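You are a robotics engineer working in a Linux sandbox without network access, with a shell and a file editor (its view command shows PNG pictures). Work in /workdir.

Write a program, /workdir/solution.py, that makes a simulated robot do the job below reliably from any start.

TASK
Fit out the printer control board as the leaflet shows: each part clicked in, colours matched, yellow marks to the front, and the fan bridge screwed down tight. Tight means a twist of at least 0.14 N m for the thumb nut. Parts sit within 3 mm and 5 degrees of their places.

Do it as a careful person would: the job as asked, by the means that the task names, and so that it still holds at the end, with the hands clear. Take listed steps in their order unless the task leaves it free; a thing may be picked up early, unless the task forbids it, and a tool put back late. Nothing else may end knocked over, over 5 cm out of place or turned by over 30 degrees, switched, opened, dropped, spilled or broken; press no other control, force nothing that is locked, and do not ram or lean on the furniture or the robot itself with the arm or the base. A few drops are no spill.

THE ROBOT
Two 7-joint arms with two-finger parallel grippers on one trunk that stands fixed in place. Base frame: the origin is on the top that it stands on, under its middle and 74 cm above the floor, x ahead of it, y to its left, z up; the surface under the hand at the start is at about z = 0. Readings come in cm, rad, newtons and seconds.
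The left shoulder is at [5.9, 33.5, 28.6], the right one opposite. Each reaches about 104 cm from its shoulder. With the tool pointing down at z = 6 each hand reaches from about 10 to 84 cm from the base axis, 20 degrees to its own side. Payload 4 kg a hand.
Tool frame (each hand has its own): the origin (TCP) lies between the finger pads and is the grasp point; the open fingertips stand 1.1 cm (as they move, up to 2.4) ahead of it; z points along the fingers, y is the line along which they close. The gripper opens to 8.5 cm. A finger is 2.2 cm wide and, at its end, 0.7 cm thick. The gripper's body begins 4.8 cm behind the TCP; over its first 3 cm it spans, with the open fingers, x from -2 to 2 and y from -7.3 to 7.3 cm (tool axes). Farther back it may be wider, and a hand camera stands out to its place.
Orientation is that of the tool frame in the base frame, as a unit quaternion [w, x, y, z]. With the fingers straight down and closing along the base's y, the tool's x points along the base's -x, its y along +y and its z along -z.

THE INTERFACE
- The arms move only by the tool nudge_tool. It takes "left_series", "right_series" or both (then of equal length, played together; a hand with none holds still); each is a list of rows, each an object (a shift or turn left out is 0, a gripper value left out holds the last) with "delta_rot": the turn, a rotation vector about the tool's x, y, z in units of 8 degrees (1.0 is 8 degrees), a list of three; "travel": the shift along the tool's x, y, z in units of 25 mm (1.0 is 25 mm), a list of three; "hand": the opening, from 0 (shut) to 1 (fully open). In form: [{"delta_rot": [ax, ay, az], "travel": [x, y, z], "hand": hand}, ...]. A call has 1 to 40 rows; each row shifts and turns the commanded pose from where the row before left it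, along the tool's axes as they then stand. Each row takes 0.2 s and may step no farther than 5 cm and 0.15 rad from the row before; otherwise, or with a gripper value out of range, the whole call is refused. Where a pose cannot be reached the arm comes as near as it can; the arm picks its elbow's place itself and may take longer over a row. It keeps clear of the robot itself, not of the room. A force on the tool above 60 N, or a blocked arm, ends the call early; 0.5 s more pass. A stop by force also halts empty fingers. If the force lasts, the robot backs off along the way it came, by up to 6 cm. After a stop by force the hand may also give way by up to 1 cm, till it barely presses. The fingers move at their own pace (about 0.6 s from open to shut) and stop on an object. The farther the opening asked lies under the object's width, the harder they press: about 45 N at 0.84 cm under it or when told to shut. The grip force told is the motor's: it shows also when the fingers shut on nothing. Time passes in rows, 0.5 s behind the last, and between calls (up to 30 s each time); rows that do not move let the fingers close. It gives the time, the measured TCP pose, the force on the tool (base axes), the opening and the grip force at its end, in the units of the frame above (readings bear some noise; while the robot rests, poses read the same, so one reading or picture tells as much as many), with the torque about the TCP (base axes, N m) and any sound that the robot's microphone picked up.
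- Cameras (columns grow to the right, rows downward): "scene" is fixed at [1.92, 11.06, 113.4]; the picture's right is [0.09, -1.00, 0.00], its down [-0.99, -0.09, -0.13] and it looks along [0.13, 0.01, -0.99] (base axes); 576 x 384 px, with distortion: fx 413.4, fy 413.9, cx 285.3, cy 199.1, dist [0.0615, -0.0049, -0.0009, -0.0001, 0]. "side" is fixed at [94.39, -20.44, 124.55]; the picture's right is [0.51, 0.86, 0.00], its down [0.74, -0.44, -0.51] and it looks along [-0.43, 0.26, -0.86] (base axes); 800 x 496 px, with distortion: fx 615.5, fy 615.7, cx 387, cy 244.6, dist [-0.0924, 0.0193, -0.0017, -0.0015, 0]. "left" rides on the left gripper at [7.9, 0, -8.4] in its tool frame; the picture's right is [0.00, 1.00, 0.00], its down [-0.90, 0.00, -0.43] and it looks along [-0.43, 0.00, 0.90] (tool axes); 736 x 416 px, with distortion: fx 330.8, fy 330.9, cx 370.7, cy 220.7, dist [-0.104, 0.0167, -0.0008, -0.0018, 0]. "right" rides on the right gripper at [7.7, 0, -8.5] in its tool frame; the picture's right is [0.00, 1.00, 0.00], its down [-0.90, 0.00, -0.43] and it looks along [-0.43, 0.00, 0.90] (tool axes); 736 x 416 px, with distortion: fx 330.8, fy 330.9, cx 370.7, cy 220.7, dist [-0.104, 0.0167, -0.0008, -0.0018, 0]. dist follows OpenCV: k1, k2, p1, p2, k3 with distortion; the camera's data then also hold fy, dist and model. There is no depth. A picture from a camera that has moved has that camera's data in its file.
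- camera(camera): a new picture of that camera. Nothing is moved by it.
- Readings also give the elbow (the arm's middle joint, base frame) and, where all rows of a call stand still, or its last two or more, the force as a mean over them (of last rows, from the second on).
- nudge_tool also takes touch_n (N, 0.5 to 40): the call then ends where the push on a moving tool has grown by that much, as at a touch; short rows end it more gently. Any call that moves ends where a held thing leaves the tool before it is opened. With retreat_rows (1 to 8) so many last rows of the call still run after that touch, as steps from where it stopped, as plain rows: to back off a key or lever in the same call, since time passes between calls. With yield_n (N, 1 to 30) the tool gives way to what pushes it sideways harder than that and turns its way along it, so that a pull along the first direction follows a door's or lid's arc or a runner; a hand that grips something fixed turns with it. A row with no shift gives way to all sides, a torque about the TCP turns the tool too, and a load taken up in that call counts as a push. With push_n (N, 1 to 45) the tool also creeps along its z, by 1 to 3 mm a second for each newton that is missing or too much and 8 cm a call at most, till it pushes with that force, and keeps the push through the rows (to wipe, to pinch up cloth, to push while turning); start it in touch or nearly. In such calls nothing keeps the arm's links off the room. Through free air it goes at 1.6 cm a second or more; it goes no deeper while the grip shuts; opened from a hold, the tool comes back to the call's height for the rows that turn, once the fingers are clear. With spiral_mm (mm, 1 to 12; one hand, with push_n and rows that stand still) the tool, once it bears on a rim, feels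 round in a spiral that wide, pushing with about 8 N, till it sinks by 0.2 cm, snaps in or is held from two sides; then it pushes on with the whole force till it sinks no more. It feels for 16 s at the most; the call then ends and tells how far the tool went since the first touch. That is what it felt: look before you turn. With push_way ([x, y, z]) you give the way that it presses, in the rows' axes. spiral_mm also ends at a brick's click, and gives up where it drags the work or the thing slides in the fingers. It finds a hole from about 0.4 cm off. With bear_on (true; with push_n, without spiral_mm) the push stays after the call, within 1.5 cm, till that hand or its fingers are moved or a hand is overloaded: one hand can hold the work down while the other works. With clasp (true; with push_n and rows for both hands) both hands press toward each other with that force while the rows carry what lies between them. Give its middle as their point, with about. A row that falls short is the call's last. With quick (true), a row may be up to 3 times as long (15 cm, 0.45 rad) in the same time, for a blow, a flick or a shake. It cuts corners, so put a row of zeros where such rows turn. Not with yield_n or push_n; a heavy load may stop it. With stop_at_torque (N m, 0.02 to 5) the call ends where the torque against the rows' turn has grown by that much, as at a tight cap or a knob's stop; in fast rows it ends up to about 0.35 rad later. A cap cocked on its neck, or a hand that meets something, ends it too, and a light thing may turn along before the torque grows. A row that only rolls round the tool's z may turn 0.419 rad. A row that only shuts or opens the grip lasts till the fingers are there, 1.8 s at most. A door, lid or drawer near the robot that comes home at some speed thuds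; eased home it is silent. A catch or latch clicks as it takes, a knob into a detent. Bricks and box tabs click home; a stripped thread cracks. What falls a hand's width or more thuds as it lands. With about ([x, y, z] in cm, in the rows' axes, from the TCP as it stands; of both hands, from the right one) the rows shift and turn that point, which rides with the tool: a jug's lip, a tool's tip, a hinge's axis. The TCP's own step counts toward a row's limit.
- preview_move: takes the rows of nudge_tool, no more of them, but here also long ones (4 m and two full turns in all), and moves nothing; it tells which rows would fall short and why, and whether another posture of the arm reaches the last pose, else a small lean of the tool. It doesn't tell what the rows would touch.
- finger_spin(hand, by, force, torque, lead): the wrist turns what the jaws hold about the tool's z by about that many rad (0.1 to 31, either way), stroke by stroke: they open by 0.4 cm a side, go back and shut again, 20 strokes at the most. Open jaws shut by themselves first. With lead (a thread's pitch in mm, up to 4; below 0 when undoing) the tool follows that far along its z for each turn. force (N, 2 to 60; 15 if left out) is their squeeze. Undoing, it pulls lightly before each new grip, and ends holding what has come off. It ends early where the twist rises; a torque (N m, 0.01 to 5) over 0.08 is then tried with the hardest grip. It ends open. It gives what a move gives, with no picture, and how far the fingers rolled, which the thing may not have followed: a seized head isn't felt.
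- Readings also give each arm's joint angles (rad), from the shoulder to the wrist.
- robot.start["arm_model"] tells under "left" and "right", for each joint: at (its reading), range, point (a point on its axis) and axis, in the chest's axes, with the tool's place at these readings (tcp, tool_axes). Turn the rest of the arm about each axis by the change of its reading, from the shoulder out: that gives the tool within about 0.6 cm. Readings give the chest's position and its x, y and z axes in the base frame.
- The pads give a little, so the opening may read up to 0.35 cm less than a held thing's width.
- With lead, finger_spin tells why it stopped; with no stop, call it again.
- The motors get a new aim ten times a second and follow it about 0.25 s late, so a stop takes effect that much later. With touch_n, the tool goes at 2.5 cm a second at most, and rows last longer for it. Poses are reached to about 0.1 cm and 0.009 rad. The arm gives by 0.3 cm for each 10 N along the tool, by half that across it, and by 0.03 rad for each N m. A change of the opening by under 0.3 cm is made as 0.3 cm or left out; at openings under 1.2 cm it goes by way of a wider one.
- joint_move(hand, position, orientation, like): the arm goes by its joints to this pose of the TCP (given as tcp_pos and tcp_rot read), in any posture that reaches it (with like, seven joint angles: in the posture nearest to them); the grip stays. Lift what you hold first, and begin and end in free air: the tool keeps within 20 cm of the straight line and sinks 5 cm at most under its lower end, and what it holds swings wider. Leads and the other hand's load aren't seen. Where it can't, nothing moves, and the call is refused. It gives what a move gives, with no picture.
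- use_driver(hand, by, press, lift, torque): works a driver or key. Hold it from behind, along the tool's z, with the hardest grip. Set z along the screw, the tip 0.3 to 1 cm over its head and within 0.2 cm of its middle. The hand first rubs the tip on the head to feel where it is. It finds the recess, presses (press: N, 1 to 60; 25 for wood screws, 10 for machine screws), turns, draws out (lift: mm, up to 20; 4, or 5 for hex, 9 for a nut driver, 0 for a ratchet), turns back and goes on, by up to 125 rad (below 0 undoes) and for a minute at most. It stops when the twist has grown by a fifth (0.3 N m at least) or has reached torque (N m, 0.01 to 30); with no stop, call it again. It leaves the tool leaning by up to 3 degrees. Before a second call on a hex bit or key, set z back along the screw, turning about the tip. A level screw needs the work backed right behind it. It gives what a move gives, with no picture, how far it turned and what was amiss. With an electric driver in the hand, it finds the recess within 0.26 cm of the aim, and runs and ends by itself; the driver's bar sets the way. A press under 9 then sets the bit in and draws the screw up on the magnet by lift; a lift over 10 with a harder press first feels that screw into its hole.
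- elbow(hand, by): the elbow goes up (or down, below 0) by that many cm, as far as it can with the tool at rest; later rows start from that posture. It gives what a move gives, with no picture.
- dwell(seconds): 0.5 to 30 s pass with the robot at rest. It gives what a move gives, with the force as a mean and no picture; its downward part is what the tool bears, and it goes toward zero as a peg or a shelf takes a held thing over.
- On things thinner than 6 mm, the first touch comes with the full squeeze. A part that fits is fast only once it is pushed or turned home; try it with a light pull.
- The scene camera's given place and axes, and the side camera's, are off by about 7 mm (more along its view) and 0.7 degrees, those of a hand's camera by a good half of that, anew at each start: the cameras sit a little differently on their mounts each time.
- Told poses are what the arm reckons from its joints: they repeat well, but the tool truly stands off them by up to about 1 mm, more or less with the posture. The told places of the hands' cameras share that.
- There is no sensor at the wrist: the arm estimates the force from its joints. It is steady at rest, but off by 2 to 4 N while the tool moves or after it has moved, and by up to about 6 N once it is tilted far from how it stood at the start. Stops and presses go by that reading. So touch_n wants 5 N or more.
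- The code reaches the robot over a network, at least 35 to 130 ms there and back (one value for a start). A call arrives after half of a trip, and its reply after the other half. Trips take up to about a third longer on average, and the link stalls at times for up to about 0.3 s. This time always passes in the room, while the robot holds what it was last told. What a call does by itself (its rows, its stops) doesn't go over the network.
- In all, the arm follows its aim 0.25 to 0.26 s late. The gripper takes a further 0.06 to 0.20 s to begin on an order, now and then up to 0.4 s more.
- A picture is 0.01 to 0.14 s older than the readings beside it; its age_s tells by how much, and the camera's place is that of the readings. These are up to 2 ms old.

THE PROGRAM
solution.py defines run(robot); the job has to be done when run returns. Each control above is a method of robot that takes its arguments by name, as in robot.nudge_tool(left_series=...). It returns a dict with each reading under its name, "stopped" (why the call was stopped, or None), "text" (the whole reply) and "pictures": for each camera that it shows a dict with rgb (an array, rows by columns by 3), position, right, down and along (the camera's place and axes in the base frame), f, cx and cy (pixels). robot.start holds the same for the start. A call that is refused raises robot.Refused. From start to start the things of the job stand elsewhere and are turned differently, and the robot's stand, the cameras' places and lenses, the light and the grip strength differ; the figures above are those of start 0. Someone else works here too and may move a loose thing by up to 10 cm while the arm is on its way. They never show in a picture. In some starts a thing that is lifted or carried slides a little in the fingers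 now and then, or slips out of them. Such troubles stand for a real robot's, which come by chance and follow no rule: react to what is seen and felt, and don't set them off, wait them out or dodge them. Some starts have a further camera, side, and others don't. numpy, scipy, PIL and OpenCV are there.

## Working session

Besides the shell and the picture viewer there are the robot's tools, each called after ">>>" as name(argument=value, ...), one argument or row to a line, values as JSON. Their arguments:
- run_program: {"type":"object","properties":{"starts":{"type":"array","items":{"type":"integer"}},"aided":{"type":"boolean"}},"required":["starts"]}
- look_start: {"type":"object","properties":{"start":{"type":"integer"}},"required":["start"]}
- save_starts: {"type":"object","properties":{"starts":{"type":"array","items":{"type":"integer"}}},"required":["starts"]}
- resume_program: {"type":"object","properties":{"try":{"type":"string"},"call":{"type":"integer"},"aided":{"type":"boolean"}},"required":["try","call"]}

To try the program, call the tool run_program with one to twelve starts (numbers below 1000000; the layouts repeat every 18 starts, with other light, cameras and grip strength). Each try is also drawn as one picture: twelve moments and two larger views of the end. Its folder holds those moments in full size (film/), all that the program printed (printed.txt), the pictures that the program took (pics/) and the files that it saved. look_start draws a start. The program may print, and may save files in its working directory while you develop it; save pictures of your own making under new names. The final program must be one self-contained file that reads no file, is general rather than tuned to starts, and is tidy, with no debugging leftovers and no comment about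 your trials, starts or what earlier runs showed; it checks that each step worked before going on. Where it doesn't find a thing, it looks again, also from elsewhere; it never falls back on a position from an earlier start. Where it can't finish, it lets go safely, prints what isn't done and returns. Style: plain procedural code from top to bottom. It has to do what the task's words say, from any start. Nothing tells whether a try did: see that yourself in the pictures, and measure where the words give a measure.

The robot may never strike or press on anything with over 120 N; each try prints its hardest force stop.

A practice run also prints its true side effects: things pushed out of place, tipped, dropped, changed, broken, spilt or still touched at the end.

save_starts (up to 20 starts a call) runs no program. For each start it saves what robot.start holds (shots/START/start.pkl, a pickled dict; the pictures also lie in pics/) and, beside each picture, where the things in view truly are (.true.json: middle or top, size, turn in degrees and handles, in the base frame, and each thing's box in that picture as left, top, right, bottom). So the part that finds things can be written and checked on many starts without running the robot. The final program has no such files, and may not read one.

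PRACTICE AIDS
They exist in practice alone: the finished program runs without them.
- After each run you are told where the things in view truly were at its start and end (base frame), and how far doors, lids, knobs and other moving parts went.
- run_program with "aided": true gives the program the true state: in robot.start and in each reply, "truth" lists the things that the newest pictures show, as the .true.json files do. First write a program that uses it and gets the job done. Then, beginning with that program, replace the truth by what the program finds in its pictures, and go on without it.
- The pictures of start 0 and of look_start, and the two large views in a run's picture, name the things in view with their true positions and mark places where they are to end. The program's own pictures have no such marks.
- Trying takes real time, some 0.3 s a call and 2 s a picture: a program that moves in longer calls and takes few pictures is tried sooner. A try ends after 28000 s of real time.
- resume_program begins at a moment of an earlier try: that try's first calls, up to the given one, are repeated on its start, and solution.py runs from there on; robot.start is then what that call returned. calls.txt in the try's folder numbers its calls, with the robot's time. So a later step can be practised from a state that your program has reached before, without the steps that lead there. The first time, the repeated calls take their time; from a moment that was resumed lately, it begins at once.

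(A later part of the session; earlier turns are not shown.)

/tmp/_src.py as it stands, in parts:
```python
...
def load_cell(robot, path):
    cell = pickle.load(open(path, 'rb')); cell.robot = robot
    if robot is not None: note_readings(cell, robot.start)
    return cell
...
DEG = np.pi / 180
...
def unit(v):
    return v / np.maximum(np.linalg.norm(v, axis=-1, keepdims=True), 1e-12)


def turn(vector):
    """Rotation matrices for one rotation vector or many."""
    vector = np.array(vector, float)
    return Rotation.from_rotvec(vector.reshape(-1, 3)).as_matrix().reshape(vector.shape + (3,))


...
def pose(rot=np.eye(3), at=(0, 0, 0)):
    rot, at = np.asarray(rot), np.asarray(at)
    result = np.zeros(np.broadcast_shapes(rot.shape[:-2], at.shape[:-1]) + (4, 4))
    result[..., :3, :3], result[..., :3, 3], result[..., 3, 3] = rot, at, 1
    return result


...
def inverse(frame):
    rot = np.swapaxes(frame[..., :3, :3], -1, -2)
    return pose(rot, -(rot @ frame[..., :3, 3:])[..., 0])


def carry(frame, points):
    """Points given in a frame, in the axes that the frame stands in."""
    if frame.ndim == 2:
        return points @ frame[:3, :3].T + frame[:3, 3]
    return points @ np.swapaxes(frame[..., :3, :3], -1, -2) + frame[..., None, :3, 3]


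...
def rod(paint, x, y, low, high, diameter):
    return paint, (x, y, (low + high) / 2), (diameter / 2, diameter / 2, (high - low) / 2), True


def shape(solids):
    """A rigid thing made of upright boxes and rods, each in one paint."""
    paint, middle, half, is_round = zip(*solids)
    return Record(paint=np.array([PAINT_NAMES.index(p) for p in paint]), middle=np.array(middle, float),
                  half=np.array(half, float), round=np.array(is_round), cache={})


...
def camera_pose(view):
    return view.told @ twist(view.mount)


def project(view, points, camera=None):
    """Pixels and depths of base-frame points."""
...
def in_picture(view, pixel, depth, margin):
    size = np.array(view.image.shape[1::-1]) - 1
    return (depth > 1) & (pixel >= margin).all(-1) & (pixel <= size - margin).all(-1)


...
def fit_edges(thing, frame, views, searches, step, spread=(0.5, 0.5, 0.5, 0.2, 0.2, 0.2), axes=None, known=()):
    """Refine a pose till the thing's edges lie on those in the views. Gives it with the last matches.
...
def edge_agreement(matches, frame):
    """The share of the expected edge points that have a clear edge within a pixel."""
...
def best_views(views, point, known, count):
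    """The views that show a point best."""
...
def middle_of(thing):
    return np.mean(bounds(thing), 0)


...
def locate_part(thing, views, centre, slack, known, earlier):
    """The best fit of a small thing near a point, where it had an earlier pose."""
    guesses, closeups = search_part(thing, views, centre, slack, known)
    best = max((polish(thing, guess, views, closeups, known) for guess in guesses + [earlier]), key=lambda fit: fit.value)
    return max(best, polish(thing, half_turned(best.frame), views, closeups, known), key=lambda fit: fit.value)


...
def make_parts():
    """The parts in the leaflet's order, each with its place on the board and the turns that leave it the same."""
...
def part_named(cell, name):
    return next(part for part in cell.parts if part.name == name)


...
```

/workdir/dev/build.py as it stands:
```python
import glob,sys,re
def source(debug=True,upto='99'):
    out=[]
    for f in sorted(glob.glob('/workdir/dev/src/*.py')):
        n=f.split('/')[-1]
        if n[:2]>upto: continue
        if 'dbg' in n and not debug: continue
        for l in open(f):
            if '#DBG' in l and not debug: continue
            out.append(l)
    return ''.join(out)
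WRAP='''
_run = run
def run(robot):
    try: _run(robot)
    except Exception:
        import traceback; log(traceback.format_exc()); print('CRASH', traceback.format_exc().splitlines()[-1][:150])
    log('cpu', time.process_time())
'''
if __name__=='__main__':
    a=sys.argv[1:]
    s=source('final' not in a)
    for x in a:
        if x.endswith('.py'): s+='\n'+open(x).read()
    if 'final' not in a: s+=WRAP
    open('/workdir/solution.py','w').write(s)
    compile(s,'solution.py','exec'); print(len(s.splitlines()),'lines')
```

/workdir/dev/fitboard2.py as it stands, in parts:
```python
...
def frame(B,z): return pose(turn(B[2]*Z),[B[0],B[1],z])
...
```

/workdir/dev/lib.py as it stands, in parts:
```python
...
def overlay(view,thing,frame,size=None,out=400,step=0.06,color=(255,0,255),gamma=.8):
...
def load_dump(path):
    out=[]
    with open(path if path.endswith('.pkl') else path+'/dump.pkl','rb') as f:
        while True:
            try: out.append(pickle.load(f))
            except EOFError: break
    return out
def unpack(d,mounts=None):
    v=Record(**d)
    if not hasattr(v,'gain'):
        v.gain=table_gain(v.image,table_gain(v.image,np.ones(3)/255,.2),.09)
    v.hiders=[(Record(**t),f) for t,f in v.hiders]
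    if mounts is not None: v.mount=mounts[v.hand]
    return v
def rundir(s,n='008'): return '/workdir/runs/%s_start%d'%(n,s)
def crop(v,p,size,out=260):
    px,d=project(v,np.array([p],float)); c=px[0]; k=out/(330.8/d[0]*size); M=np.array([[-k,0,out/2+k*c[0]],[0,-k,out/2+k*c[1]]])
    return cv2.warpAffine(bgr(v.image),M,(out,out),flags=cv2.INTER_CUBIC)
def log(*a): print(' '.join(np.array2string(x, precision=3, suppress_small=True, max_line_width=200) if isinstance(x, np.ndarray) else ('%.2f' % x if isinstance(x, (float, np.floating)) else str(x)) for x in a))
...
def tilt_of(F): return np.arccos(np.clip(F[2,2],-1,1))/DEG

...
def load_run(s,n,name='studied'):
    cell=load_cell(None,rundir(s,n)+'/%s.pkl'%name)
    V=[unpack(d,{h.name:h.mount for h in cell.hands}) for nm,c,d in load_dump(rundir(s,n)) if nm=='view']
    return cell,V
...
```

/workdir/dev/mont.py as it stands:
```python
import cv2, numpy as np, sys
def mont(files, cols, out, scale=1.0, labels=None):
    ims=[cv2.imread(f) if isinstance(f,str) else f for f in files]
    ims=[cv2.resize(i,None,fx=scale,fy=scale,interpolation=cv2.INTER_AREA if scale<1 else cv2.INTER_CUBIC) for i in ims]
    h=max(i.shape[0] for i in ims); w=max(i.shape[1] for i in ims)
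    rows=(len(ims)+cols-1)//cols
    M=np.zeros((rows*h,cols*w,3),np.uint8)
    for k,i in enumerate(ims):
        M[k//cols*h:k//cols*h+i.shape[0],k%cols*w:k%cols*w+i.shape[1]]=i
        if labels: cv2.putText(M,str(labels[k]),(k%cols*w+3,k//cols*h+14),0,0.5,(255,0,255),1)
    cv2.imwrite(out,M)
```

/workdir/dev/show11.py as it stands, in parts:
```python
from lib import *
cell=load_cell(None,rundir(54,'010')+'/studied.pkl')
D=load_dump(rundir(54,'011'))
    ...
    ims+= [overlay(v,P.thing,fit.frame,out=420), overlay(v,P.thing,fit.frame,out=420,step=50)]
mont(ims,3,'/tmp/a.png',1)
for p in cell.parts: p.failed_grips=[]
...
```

```bash
cd /workdir/dev; cat > lg.sh <<'E'
#!/bin/bash
# lg.sh run_dir [from-pattern] [n]
sed -n "/${2:-saved studied}/,\$p" /workdir/runs/$1/log.txt | grep -v "push clock\|saved\|seat room" | sed "s/; the commanded pose[^'\"]*//; s/stopped in row [0-9]* ([a-z]* hand): //; s/the \(left\|right\) tool went since the first touch/went/; s/  */ /g; s/|[ 0-9]*\]/]/" | cut -c1-${W:-170} | head -${3:-80}
E
chmod +x lg.sh; ./lg.sh 012_start68 "==== relay" 70
cat > fits.py <<'E'
from lib import *
def load_fits(s,n):
    cell=load_cell(None,rundir(s,n)+'/studied.pkl'); M={h.name:h.mount for h in cell.hands}
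    V=[];out=[]
    for nm,c,d in load_dump(rundir(s,n)):
        if nm=='view': V.append(d); V=V[-3:]
        if nm=='fit': out.append(Record(t=c,views=[unpack(x,M) for x in V[-d['n']:]],thing=part_named(cell,d['name']).thing,**d))
    return cell,out
if __name__=='__main__':
    ims=[]
    for a in sys.argv[1:]:
        n,s,ts=a.split(':'); cell,F=load_fits(int(s),n)
        for t in ts.split(','):
            f=min(F,key=lambda f:abs(f.t-float(t)))
            for v in f.views:
                im=overlay(v,f.thing,f.frame,out=310,step=.08 if 'bridge' not in f.name else .3); cv2.putText(im,'%s %d %s'%(s,f.t,f.what),(3,14),0,.5,(0,255,255),1); ims.append(im)
    mont(ims,4,'/tmp/a.png',1)
E
python3 fits.py 012:54:304,318,326 012:55:194 012:72:167 012:74:284,359
```

```text
[ 476] ==== relay
[ 480] looked left 2 [34.72 29.87 0.79] tilt 90.00 colours 2.57 edges 0.87
[ 480] pick plan left value 4.50 hold 0.74 bite 1.45 direct 0.00 pass 2.36 w 1.99 3.09 lean 0.00 jaw [0. 1. 0.] way [-1. 0. -0.] 54
[ 487] before grip [ 0.15 0.02 -0. ] 2.86 0.78
[ 493] grip left 1.99 for 1.99
[ 495] in hand [-0.02 -0. 0.01] [ 0.1 -1.02 0.08] colours 2.13 edges 0.75 [3.51 3.35 2.35 2.67 2.4 ]
[ 495] hand-over plan 3 [1.14 1.14 1.15] [1.99 1.99 1.58] [3.49 2.69 2.69] 63 [44. 31. 12.] tip z [0. 0. 0.79] jaw [ 0. -1. 0.]
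[ 509] offered [ 0.28 -0.06 -0.04] [-0.44 1.38 2.05] colours 1.45 edges 0.92 [3.08 2.83 0.99 1.66 1.61]
[ 518] grip right 1.99 for 1.99
[ 521] in hand [ 0.12 -0.03 0.01] [-0.32 2.25 -0.21] colours 1.84 edges 0.73 [3.17 3.14 1.19 1.74 1.36]
[ 529] board seen [-0.01 0. 0.01] [ 0. -0. -0.04] 0.65
[ 551] reply {'went': [-0.04, 0.04, 0.0]}
[ 551] sunk to [-0.06 -0.09 0.36] of 0.63 [-0.3 -0.4 9.6] clicks 0
[ 563] pressed [ 0.13 0.12 -0.02] [ -4.8 -10.5 41. ] 0
[ 571] looked left 2 [32.35 12.02 2.93] tilt 1.75 colours 1.17 edges 0.65
[ 571] pick plan left value 7.56 hold 1.20 bite 0.91 direct 5.00 pass 0.00 w 1.99 3.09 lean 1.75 jaw [ 0. -1. 0.] way [ 0. 0. -1.] 94
[ 577] before grip [-0.01 0.01 -0. ] 1.24 0.86
[ 585] grip left 1.99 for 1.99
[ 587] in hand [-0.08 -0.01 -0.01] [ 0.09 -2.15 0.03] colours 1.58 edges 0.94 [3.25 2.87 0.67 1.77 1.34]
[ 589] board seen [-0.03 -0.05 0.01] [ 0. -0. 0.07] 0.58
[ 611] reply {'went': [0.02, 0.0, -0.04]}
[ 611] sunk to [-0.07 0.14 0.5 ] of 0.63 [-9.3 3.6 10.5] clicks 0
[ 617] in hand [-0.01 -0.01 0.01] [ 0.03 -1.37 -0.21] colours 1.75 edges 0.94 [3.41 3.2 1.01 2.11 1.55]
[ 620] board seen [-0.04 -0.07 0.01] [ 0. -0. 0.07] 0.62
[ 642] reply {'stopped': 'it sank and bears again, or is held from two sides', 'went': [0.04, -0.07, -0.52], 'heard': 'snap'}
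[ 643] sunk to [-0.08 0.13 0.01] of 0.63 [-0.7 0.3 1. ] clicks 1
[ 646] ==== processor module
[ 651] looked left 2 [52.73 32.22 0.69] tilt 8.02 colours 2.67 edges 0.78
[ 651] pick plan left value 7.18 hold 0.59 bite 0.73 direct 5.00 pass 0.00 w 4.45 5.55 lean 8.02 jaw [0. 1. 0.] way [-0. -0. -1.] 76
[ 656] before grip [-0.03 0.03 0. ] 2.80 0.87
[ 664] grip left 4.48 for 4.45
[ 666] in hand [ 0.01 -0.02 -0.01] [-0.08 2.13 0.02] colours 2.09 edges 0.77 [ 3.5 3.23 -1.28 0.49 -1. ]
[ 673] board seen [0.06 0.05 0.01] [-0. 0. 0.02] 0.55
[ 695] reply {'went': [-0.02, 0.1, -0.43]}
[ 695] sunk to [-0.14 -0.08 0.26] of 0.60 [1.8 1.5 7.6] clicks 0
[ 703] reply {'stopped': "the force on the tool changed by as much as was asked's line, as far along as the tool got"}
[ 706] reply {'heard': 'snap'}
[ 706] pressed [-0.15 -0.07 -0.2 ] [-9.9 2.6 41. ] 1
[ 707] ==== red fuse
[ 712] looked left 2 [19.55 -2.38 0.79] tilt 86.68 colours 3.35 edges 0.76
[ 712] pick plan left value 2.38 hold 0.28 bite 0.25 direct 0.00 pass 1.79 w 1.85 2.95 lean 0.00 jaw [-1. -0. 0.] way [ 0. -1. -0.06] 84
[ 722] before grip [-0. 0.04 -0. ] 3.65 0.58
[ 730] grip left 1.84 for 1.85
[ 732] in hand [-0.33 -0.02 0.36] [-0.05 -4.71 0.14] colours 3.84 edges 0.84 [4.88 5.09]
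[ 732] hand-over plan 3 [0.36 0.74 0.74] [1.91 0.51 0.51] [2.26 2.03 2.03] 67 [ 23. -32. 12.] tip z [0. 0. 0.97] jaw [1. 0. 0.]
[ 747] offered [ 0.24 -0.03 -0.34] [1.54 3.56 2.77] colours 1.77 edges 0.67 [1.15 2.78]
[ 753] grip right 1.88 for 1.91
[ 756] in hand [-0.02 0. 0.01] [ 0.08 -4.32 -0.13] colours 1.68 edges 0.53 [2.72 1.77]
[ 768] board seen [-0.04 0.01 0.03] [-0. -0. 0.02] 0.69
[ 790] reply {'went': [-0.01, 0.0, -0.04]}
[ 790] sunk to [-0.06 0.01 0.39] of 0.64 [-2.7 -5.4 8.6] clicks 0
[ 801] pressed [ 0.06 0. -1.33] [-10.3 -16.6 39.5] 0
[ 813] looked left 2 [37.84 18.56 1.6 ] tilt 60.09 colours 3.68 edges 0.61
[ 813] pick plan left value 0.43 hold 0.29 bite 0.31 direct 0.00 pass 0.00 w 1.91 2.41 lean 5.29 jaw [-1. -0. 0.] way [ 0. -0.87 -0.5 ] 32
[ 819] before grip [ 0.04 0.04 -0. ] 2.65 0.61
[ 824] grip left 0.00 for 1.91
[ 831] looked left 2 [37.59 20.33 1.81] tilt 86.68 colours 4.04 edges 0.69
[ 831] pick plan left value 1.56 hold 0.58 bite 0.37 direct 0.00 pass -0.00 w 1.91 2.41 lean 0.00 jaw [1. 0. 0.] way [ 0. -1. -0.06] 96
[ 836] before grip [ 0.03 0. -0. ] 3.90 0.76
[ 841] grip left 1.88 for 1.91
[ 843] in hand [-0.01 -0.02 -0. ] [ 0.05 0.34 -0.22] colours 3.78 edges 0.74 [5.14 5.03]
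[ 843] hand-over plan 0 [] [] [] 0
[ 849] set down [53.27 24.67 0.21]
[ 856] looked left 2 [53.29 24.67 0.21] tilt 86.68 colours 3.91 edges 0.81
[ 856] pick plan left value 2.69 hold 0.28 bite 0.25 direct 0.00 pass 1.79 w 1.85 2.95 lean 0.00 jaw [1. 0. 0.] way [ 0. -1. -0.06] 56
[ 860] before grip [-0. 0.02 0. ] 4.23 0.53
[ 867] grip left 1.84 for 1.85
[ 870] in hand [-1.11 -0. 1.42] [ 0.06 -25.58 -0.13] colours 3.60 edges 0.32 [3.11 4.08]
[ 870] hand-over plan 3 [0.66 1.15 1.15] [1.91 0.51 0.51] [2.82 2.68 2.68] 50 [53. 25. 12.] tip z [0. 0. 0.55] jaw [0. 1. 0.]
[ 888] set down [52.92 36.72 0.2 ]
```

View /tmp/a.png

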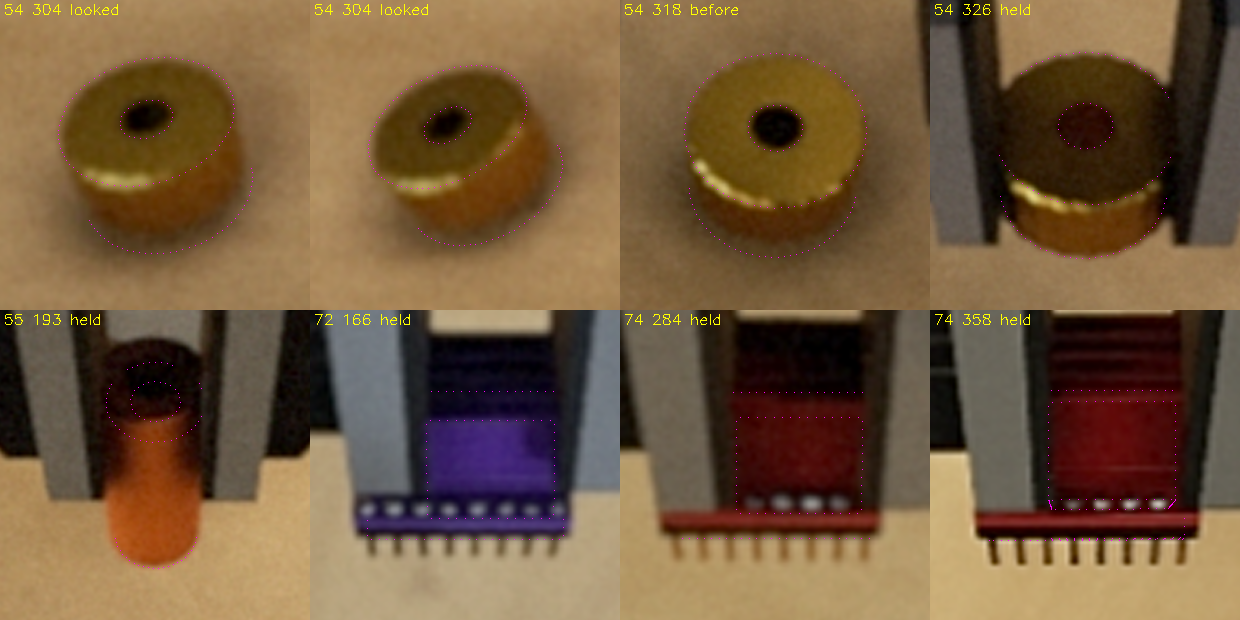

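```bash
cd /workdir/dev; cat > nut1.py <<'E'
from lib import *
ims=[]
for s,n,pts in ((68,'012',[(14.1,7.0,1.0),(-1.0,-9.8,.7)]),(54,'012',[(28.1,-19.1,1.3),(38,21,6)])):
    cell,V=load_run(s,n)
    for p in pts:
        p=np.array(p); W=V if p[2]<5 else V[-200:]
        ok=[v for v in W if in_picture(v,*project(v,p),12) and (p[2]<5 or v.tag=='right thumb nut' or v.tag=='left thumb nut')]
        def key(v):
            e=camera_pose(v)[:3,3]-p; return np.linalg.norm(e)*(0.4+unit(e)[2])
        for v in sorted(ok,key=key)[:5]: ims.append(crop(v,p,4.5,250))
    del V
mont(ims,5,'/tmp/a.png',1)
E
python3 nut1.py
```

```text
(no output)
```

View /tmp/a.png

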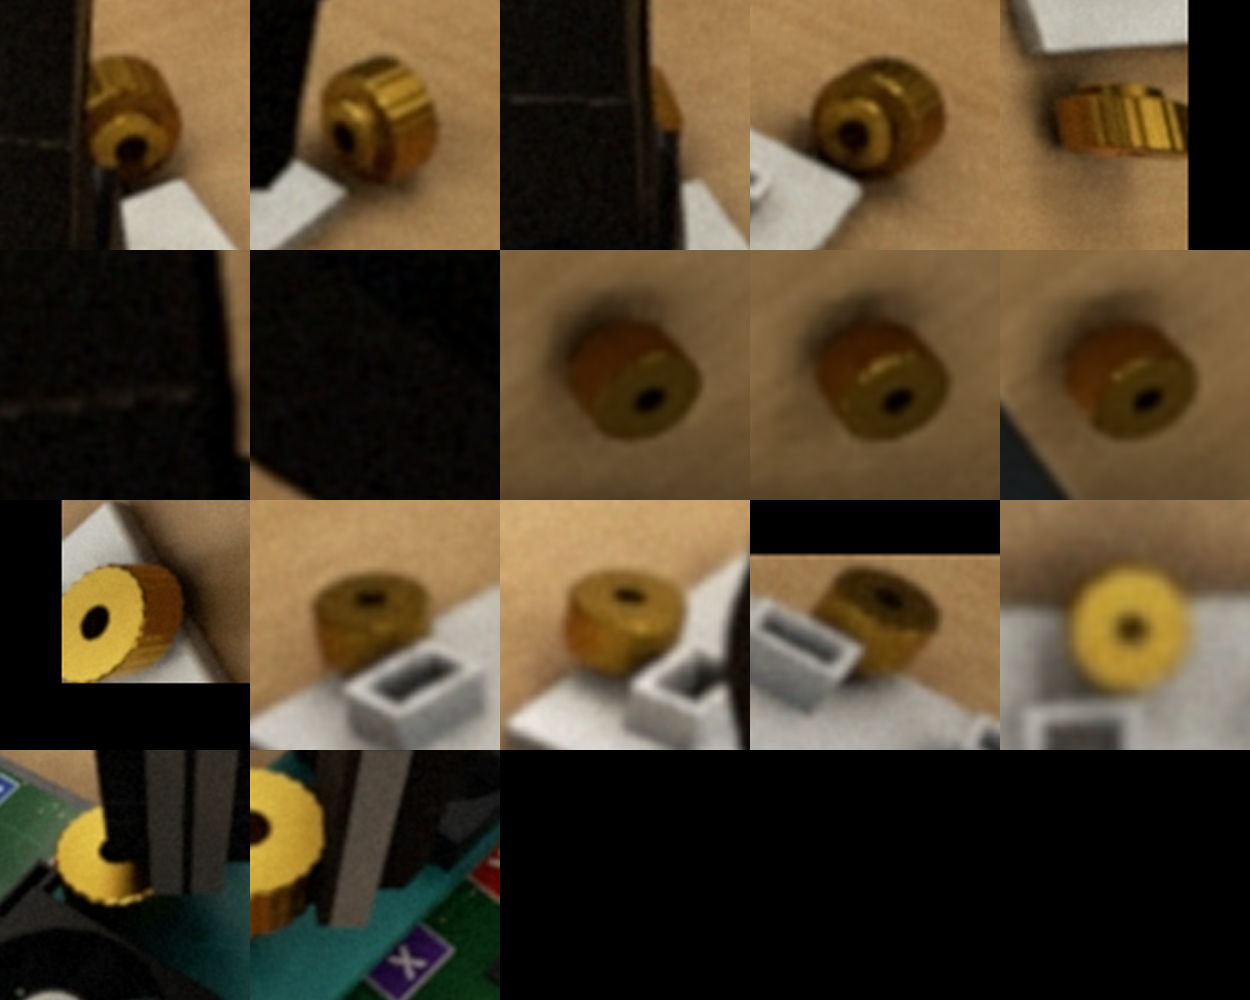

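```bash
cd /workdir/dev; cat > nut2.py <<'E'
from lib import *
from fits import load_fits
def nut(h,d,hole,D=2.2):
    return shape([rod("brass",0,0,h,1.3,D),rod("brass",0,0,0,h,d),rod("hole",0,0,-0.003,1.303,hole)])
cell,V=load_run(68,'012'); p=np.array([14.1,7.0,1.0])
W=[v for v in V if in_picture(v,*project(v,p),20)]
W=sorted(W,key=lambda v:np.linalg.norm(camera_pose(v)[:3,3]-p))[:8]
known=[k for k in cell.furniture.values()]
W=best_views(W,p,known,4)
c2,F=load_fits(54,'012'); f=min(F,key=lambda f:abs(f.t-304)); g=min(F,key=lambda f:abs(f.t-318)); H=min(F,key=lambda f:abs(f.t-326))
T=nut(.4,1.2,.55)
fit=locate_part(T,W,p,.7,known,pose(turn(np.pi/2*X),p))
print(carry(fit.frame,middle_of(T)),fit.frame[:3,2],fit.colours,fit.edges)
def sc(T):
    o=[]
    for fr,vs,sp in ((fit.frame,W,(.3,.3,.3,.1,.1,.1)),(f.frame,f.views,(.3,.3,.005,.001,.001,.001)),(g.frame,g.views,(.3,.3,.005,.001,.001,.001))):
        fr,m=fit_edges(T,fr,vs,(4,2,2),.06,sp,np.eye(3),known if vs is W else [])
        o.append(edge_agreement(m,fr))
    return np.array(o)
for h in (.3,.35,.4,.45,.5): print('h',h,sc(nut(h,1.2,.55)))
for d in (1.0,1.1,1.2,1.3,1.4): print('d',d,sc(nut(.4,d,.55)))
for d in (.5,.55,.6,.65): print('hole',d,sc(nut(.4,1.2,d)))
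for d in (2.1,2.15,2.2,2.25): print('D',d,sc(nut(.4,1.2,.58,d)))
ims=[overlay(v,T,fit.frame,out=310) for v in W]+[overlay(v,T,fit_edges(T,q.frame,q.views,(4,2,2),.06,(.3,.3,.005,.001,.001,.001),np.eye(3))[0],out=310) for q in (f,g) for v in q.views]
mont(ims,4,'/tmp/a.png',1)
E
python3 nut2.py
```

```text
[14.118  6.862  1.091] [-0.534  0.846 -0.   ] 1.8742159750302754 0.383216614173165
h 0.3 [0.366 0.37  0.188]
h 0.35 [0.376 0.374 0.188]
h 0.4 [0.388 0.373 0.182]
h 0.45 [0.383 0.381 0.182]
h 0.5 [0.37  0.381 0.182]
d 1.0 [0.413 0.373 0.182]
d 1.1 [0.399 0.373 0.182]
d 1.2 [0.388 0.373 0.182]
d 1.3 [0.375 0.373 0.182]
d 1.4 [0.374 0.366 0.182]
hole 0.5 [0.384 0.332 0.164]
hole 0.55 [0.388 0.373 0.182]
hole 0.6 [0.394 0.427 0.159]
hole 0.65 [0.415 0.462 0.228]
D 2.1 [0.392 0.452 0.214]
D 2.15 [0.395 0.435 0.223]
D 2.2 [0.391 0.405 0.178]
D 2.25 [0.38  0.38  0.122]
```

View /tmp/a.png

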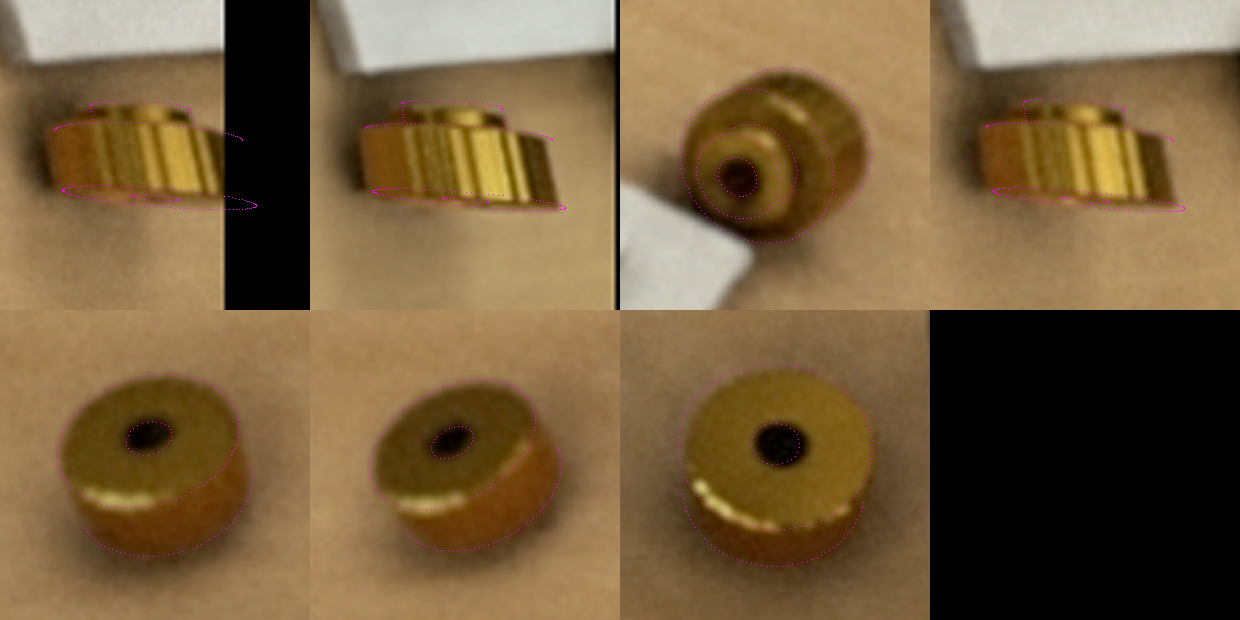

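```bash
cd /workdir/dev; cat > inh.py <<'E'
from lib import *
def true_of(v,name,near):
    key=name.replace('left ','').replace('right ','')
    c=[t for t in (v.get('truth') or []) if key in t['name']]
    return min(c,key=lambda t:np.linalg.norm(np.array(t['centre'])-near)) if c else None
n=sys.argv[1]
for s in sys.argv[2:]:
    parts={p.name:p for p in make_parts()}
    last=None
    for nm,c,d in load_dump(rundir(int(s),n)):
        if nm=='view':
            last=d
            if d['tag'] in parts:
                t=true_of(d,d['tag'],d['tool'][:3,3])
                if t and np.linalg.norm(carry(inverse(d['tool']),np.array(t['centre']))-2*Z)<2.6 and t['centre'][2]>2.5:
                    print(s,'%4d'%c,d['tag'][:12],d['hand'][0],'gap',d['gap'],'true in tool',carry(inverse(d['tool']),np.array(t['centre'])).round(2),'tilt',t['tilt'],'tool lean %.0f'%(np.arccos(min(1,-d['tool'][2,2]))/DEG))
        if nm=='fit' and d['what']=='held' and d['n']==1:
            print('                             est',carry(inverse(last['tool'])@d['frame'],middle_of(parts[d['name']].thing)).round(2),'tilt %.0f'%tilt_of(d['frame']))
E
python3 inh.py 012 54 55 74 68 | head -120
```

```text
54  181 left spacer r gap 1.28 true in tool [-0.02 -0.04  1.88] tilt 0 tool lean 1
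                             est [-0.08  0.01  1.91] tilt 1
54  185 left spacer r gap 1.28 true in tool [-0.05 -0.07  1.91] tilt 1 tool lean 2
54  228 right spacer l gap 1.28 true in tool [ 0.1  -0.07  1.08] tilt 0 tool lean 1
                             est [-0.1   0.01  1.18] tilt 1
54  232 right spacer l gap 1.28 true in tool [ 0.19 -0.09  1.1 ] tilt 0 tool lean 1
54  266 fan bridge r gap 4.4 true in tool [ 0.17 -0.14  1.35] tilt 2 tool lean 2
                             est [ 0.16 -0.    1.34] tilt 1
54  274 fan bridge r gap 4.4 true in tool [ 0.23 -0.02  1.34] tilt 0 tool lean 0
54  326 left thumb n l gap 2.03 true in tool [ 0.22 -0.14  1.85] tilt 1 tool lean 0
                             est [-0.73 -0.01  2.79] tilt 3
54  330 left thumb n l gap 2.03 true in tool [ 0.17 -0.09  1.87] tilt 4 tool lean 3
54  377 left thumb n l gap 0.0 true in tool [-0.02  1.08  3.1 ] tilt 0 tool lean 3
55  139 left spacer r gap 1.2 true in tool [ 0.1  -0.07  1.63] tilt 0 tool lean 1
                             est [-0.03  0.    1.66] tilt 1
55  142 left spacer r gap 1.2 true in tool [ 0.05 -0.03  1.65] tilt 1 tool lean 1
55  193 right spacer l gap 1.24 true in tool [ 0.31 -0.08  2.67] tilt 0 tool lean 1
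                             est [-0.83 -0.01  4.4 ] tilt 1
55  198 right spacer l gap 1.24 true in tool [ 0.28 -0.06  2.63] tilt 0 tool lean 1
55  249 fan bridge r gap 4.4 true in tool [-0.12 -0.03  1.4 ] tilt 0 tool lean 1
                             est [-0.16 -0.    1.42] tilt 0
55  256 fan bridge r gap 4.4 true in tool [-0.12  0.04  1.4 ] tilt 0 tool lean 1
74  174 purple stepp l gap 2.05 true in tool [-1.13  0.04  2.41] tilt 103 tool lean 13
                             est [-1.14 -0.01  2.47] tilt 104
74  199 purple stepp r gap 1.21 true in tool [-0.09  0.21  2.57] tilt 58 tool lean 58
                             est [-0.01  0.25  2.59] tilt 59
74  206 purple stepp r gap 1.21 true in tool [-0.02  0.35  2.6 ] tilt 1 tool lean 1
                             est [-1.18 -0.01  1.77] tilt 103
                             est [-0.79  0.25  4.25] tilt 5
                             est [-1.26  0.01  1.77] tilt 104
                             est [-0.75  0.26  3.92] tilt 16
68  129 purple stepp l gap 2.03 true in tool [-0.94 -0.11  1.74] tilt 103 tool lean 13
                             est [-1.12 -0.    1.81] tilt 105
68  153 purple stepp r gap 1.2 true in tool [0.09 0.22 2.69] tilt 29 tool lean 29
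                             est [0.11 0.25 2.62] tilt 30
68  159 purple stepp r gap 1.2 true in tool [0.08 0.26 2.7 ] tilt 2 tool lean 1
68  217 red stepper  l gap 2.03 true in tool [ 1.07 -0.14  1.68] tilt 103 tool lean 13
                             est [ 1.06 -0.02  1.78] tilt 103
                             est [ 0.98 -0.    1.75] tilt 103
                             est [ 0.08 -0.25  2.8 ] tilt 63
68  329 blue stepper l gap 2.03 true in tool [-1.29 -0.09  1.6 ] tilt 103 tool lean 13
                             est [-1.35  0.01  1.71] tilt 103
68  352 blue stepper r gap 1.2 true in tool [0.14 0.27 2.56] tilt 28 tool lean 28
                             est [0.09 0.25 2.49] tilt 29
68  358 blue stepper r gap 1.2 true in tool [0.12 0.21 2.55] tilt 1 tool lean 1
68  410 white steppe l gap 2.03 true in tool [ 1.23 -0.09  1.61] tilt 103 tool lean 13
                             est [ 1.1  -0.01  1.7 ] tilt 106
68  438 white steppe r gap 1.2 true in tool [0.06 0.16 2.87] tilt 44 tool lean 46
                             est [-0.    0.25  2.75] tilt 46
68  444 white steppe r gap 1.2 true in tool [-0.01  0.2   2.75] tilt 2 tool lean 0
68  494 relay l gap 1.99 true in tool [ 1.13 -0.04  1.67] tilt 90 tool lean 0
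                             est [1.09 0.   1.71] tilt 91
68  521 relay r gap 1.99 true in tool [ 0.06 -0.06  2.84] tilt 62 tool lean 62
                             est [ 0.18 -0.03  2.64] tilt 65
68  529 relay r gap 1.99 true in tool [-0.1   0.03  2.98] tilt 4 tool lean 2
68  586 relay l gap 1.99 true in tool [ 0.01 -0.1   2.57] tilt 0 tool lean 2
                             est [-0.   -0.01  2.62] tilt 2
68  588 relay l gap 1.99 true in tool [ 0.08 -0.02  2.66] tilt 2 tool lean 2
68  617 relay l gap 1.99 true in tool [ 0.03 -0.09  2.65] tilt 2 tool lean 2
                             est [-0.01 -0.02  2.63] tilt 2
68  620 relay l gap 1.99 true in tool [ 0.05 -0.09  2.68] tilt 2 tool lean 3
68  666 processor mo l gap 4.48 true in tool [-0.   -0.09  1.75] tilt 0 tool lean 8
                             est [-0.02 -0.02  1.75] tilt 10
68  673 processor mo l gap 4.48 true in tool [ 0.09 -0.1   1.81] tilt 10 tool lean 2
68  731 red fuse l gap 1.84 true in tool [ 1.02 -0.04  2.1 ] tilt 87 tool lean 0
                             est [ 0.71 -0.02  2.58] tilt 92
68  756 red fuse r gap 1.88 true in tool [ 0.08 -0.05  2.96] tilt 41 tool lean 46
                             est [0.   0.   3.04] tilt 41
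68  768 red fuse r gap 1.88 true in tool [ 0.13 -0.01  3.  ] tilt 1 tool lean 4
68  842 red fuse l gap 1.88 true in tool [ 0.59 -0.04  2.24] tilt 86 tool lean 0
                             est [ 0.5  -0.02  2.32] tilt 87
68  869 red fuse l gap 1.84 true in tool [-0.9  -0.07  2.19] tilt 87 tool lean 0
                             est [-2.11 -0.    3.73] tilt 61
```

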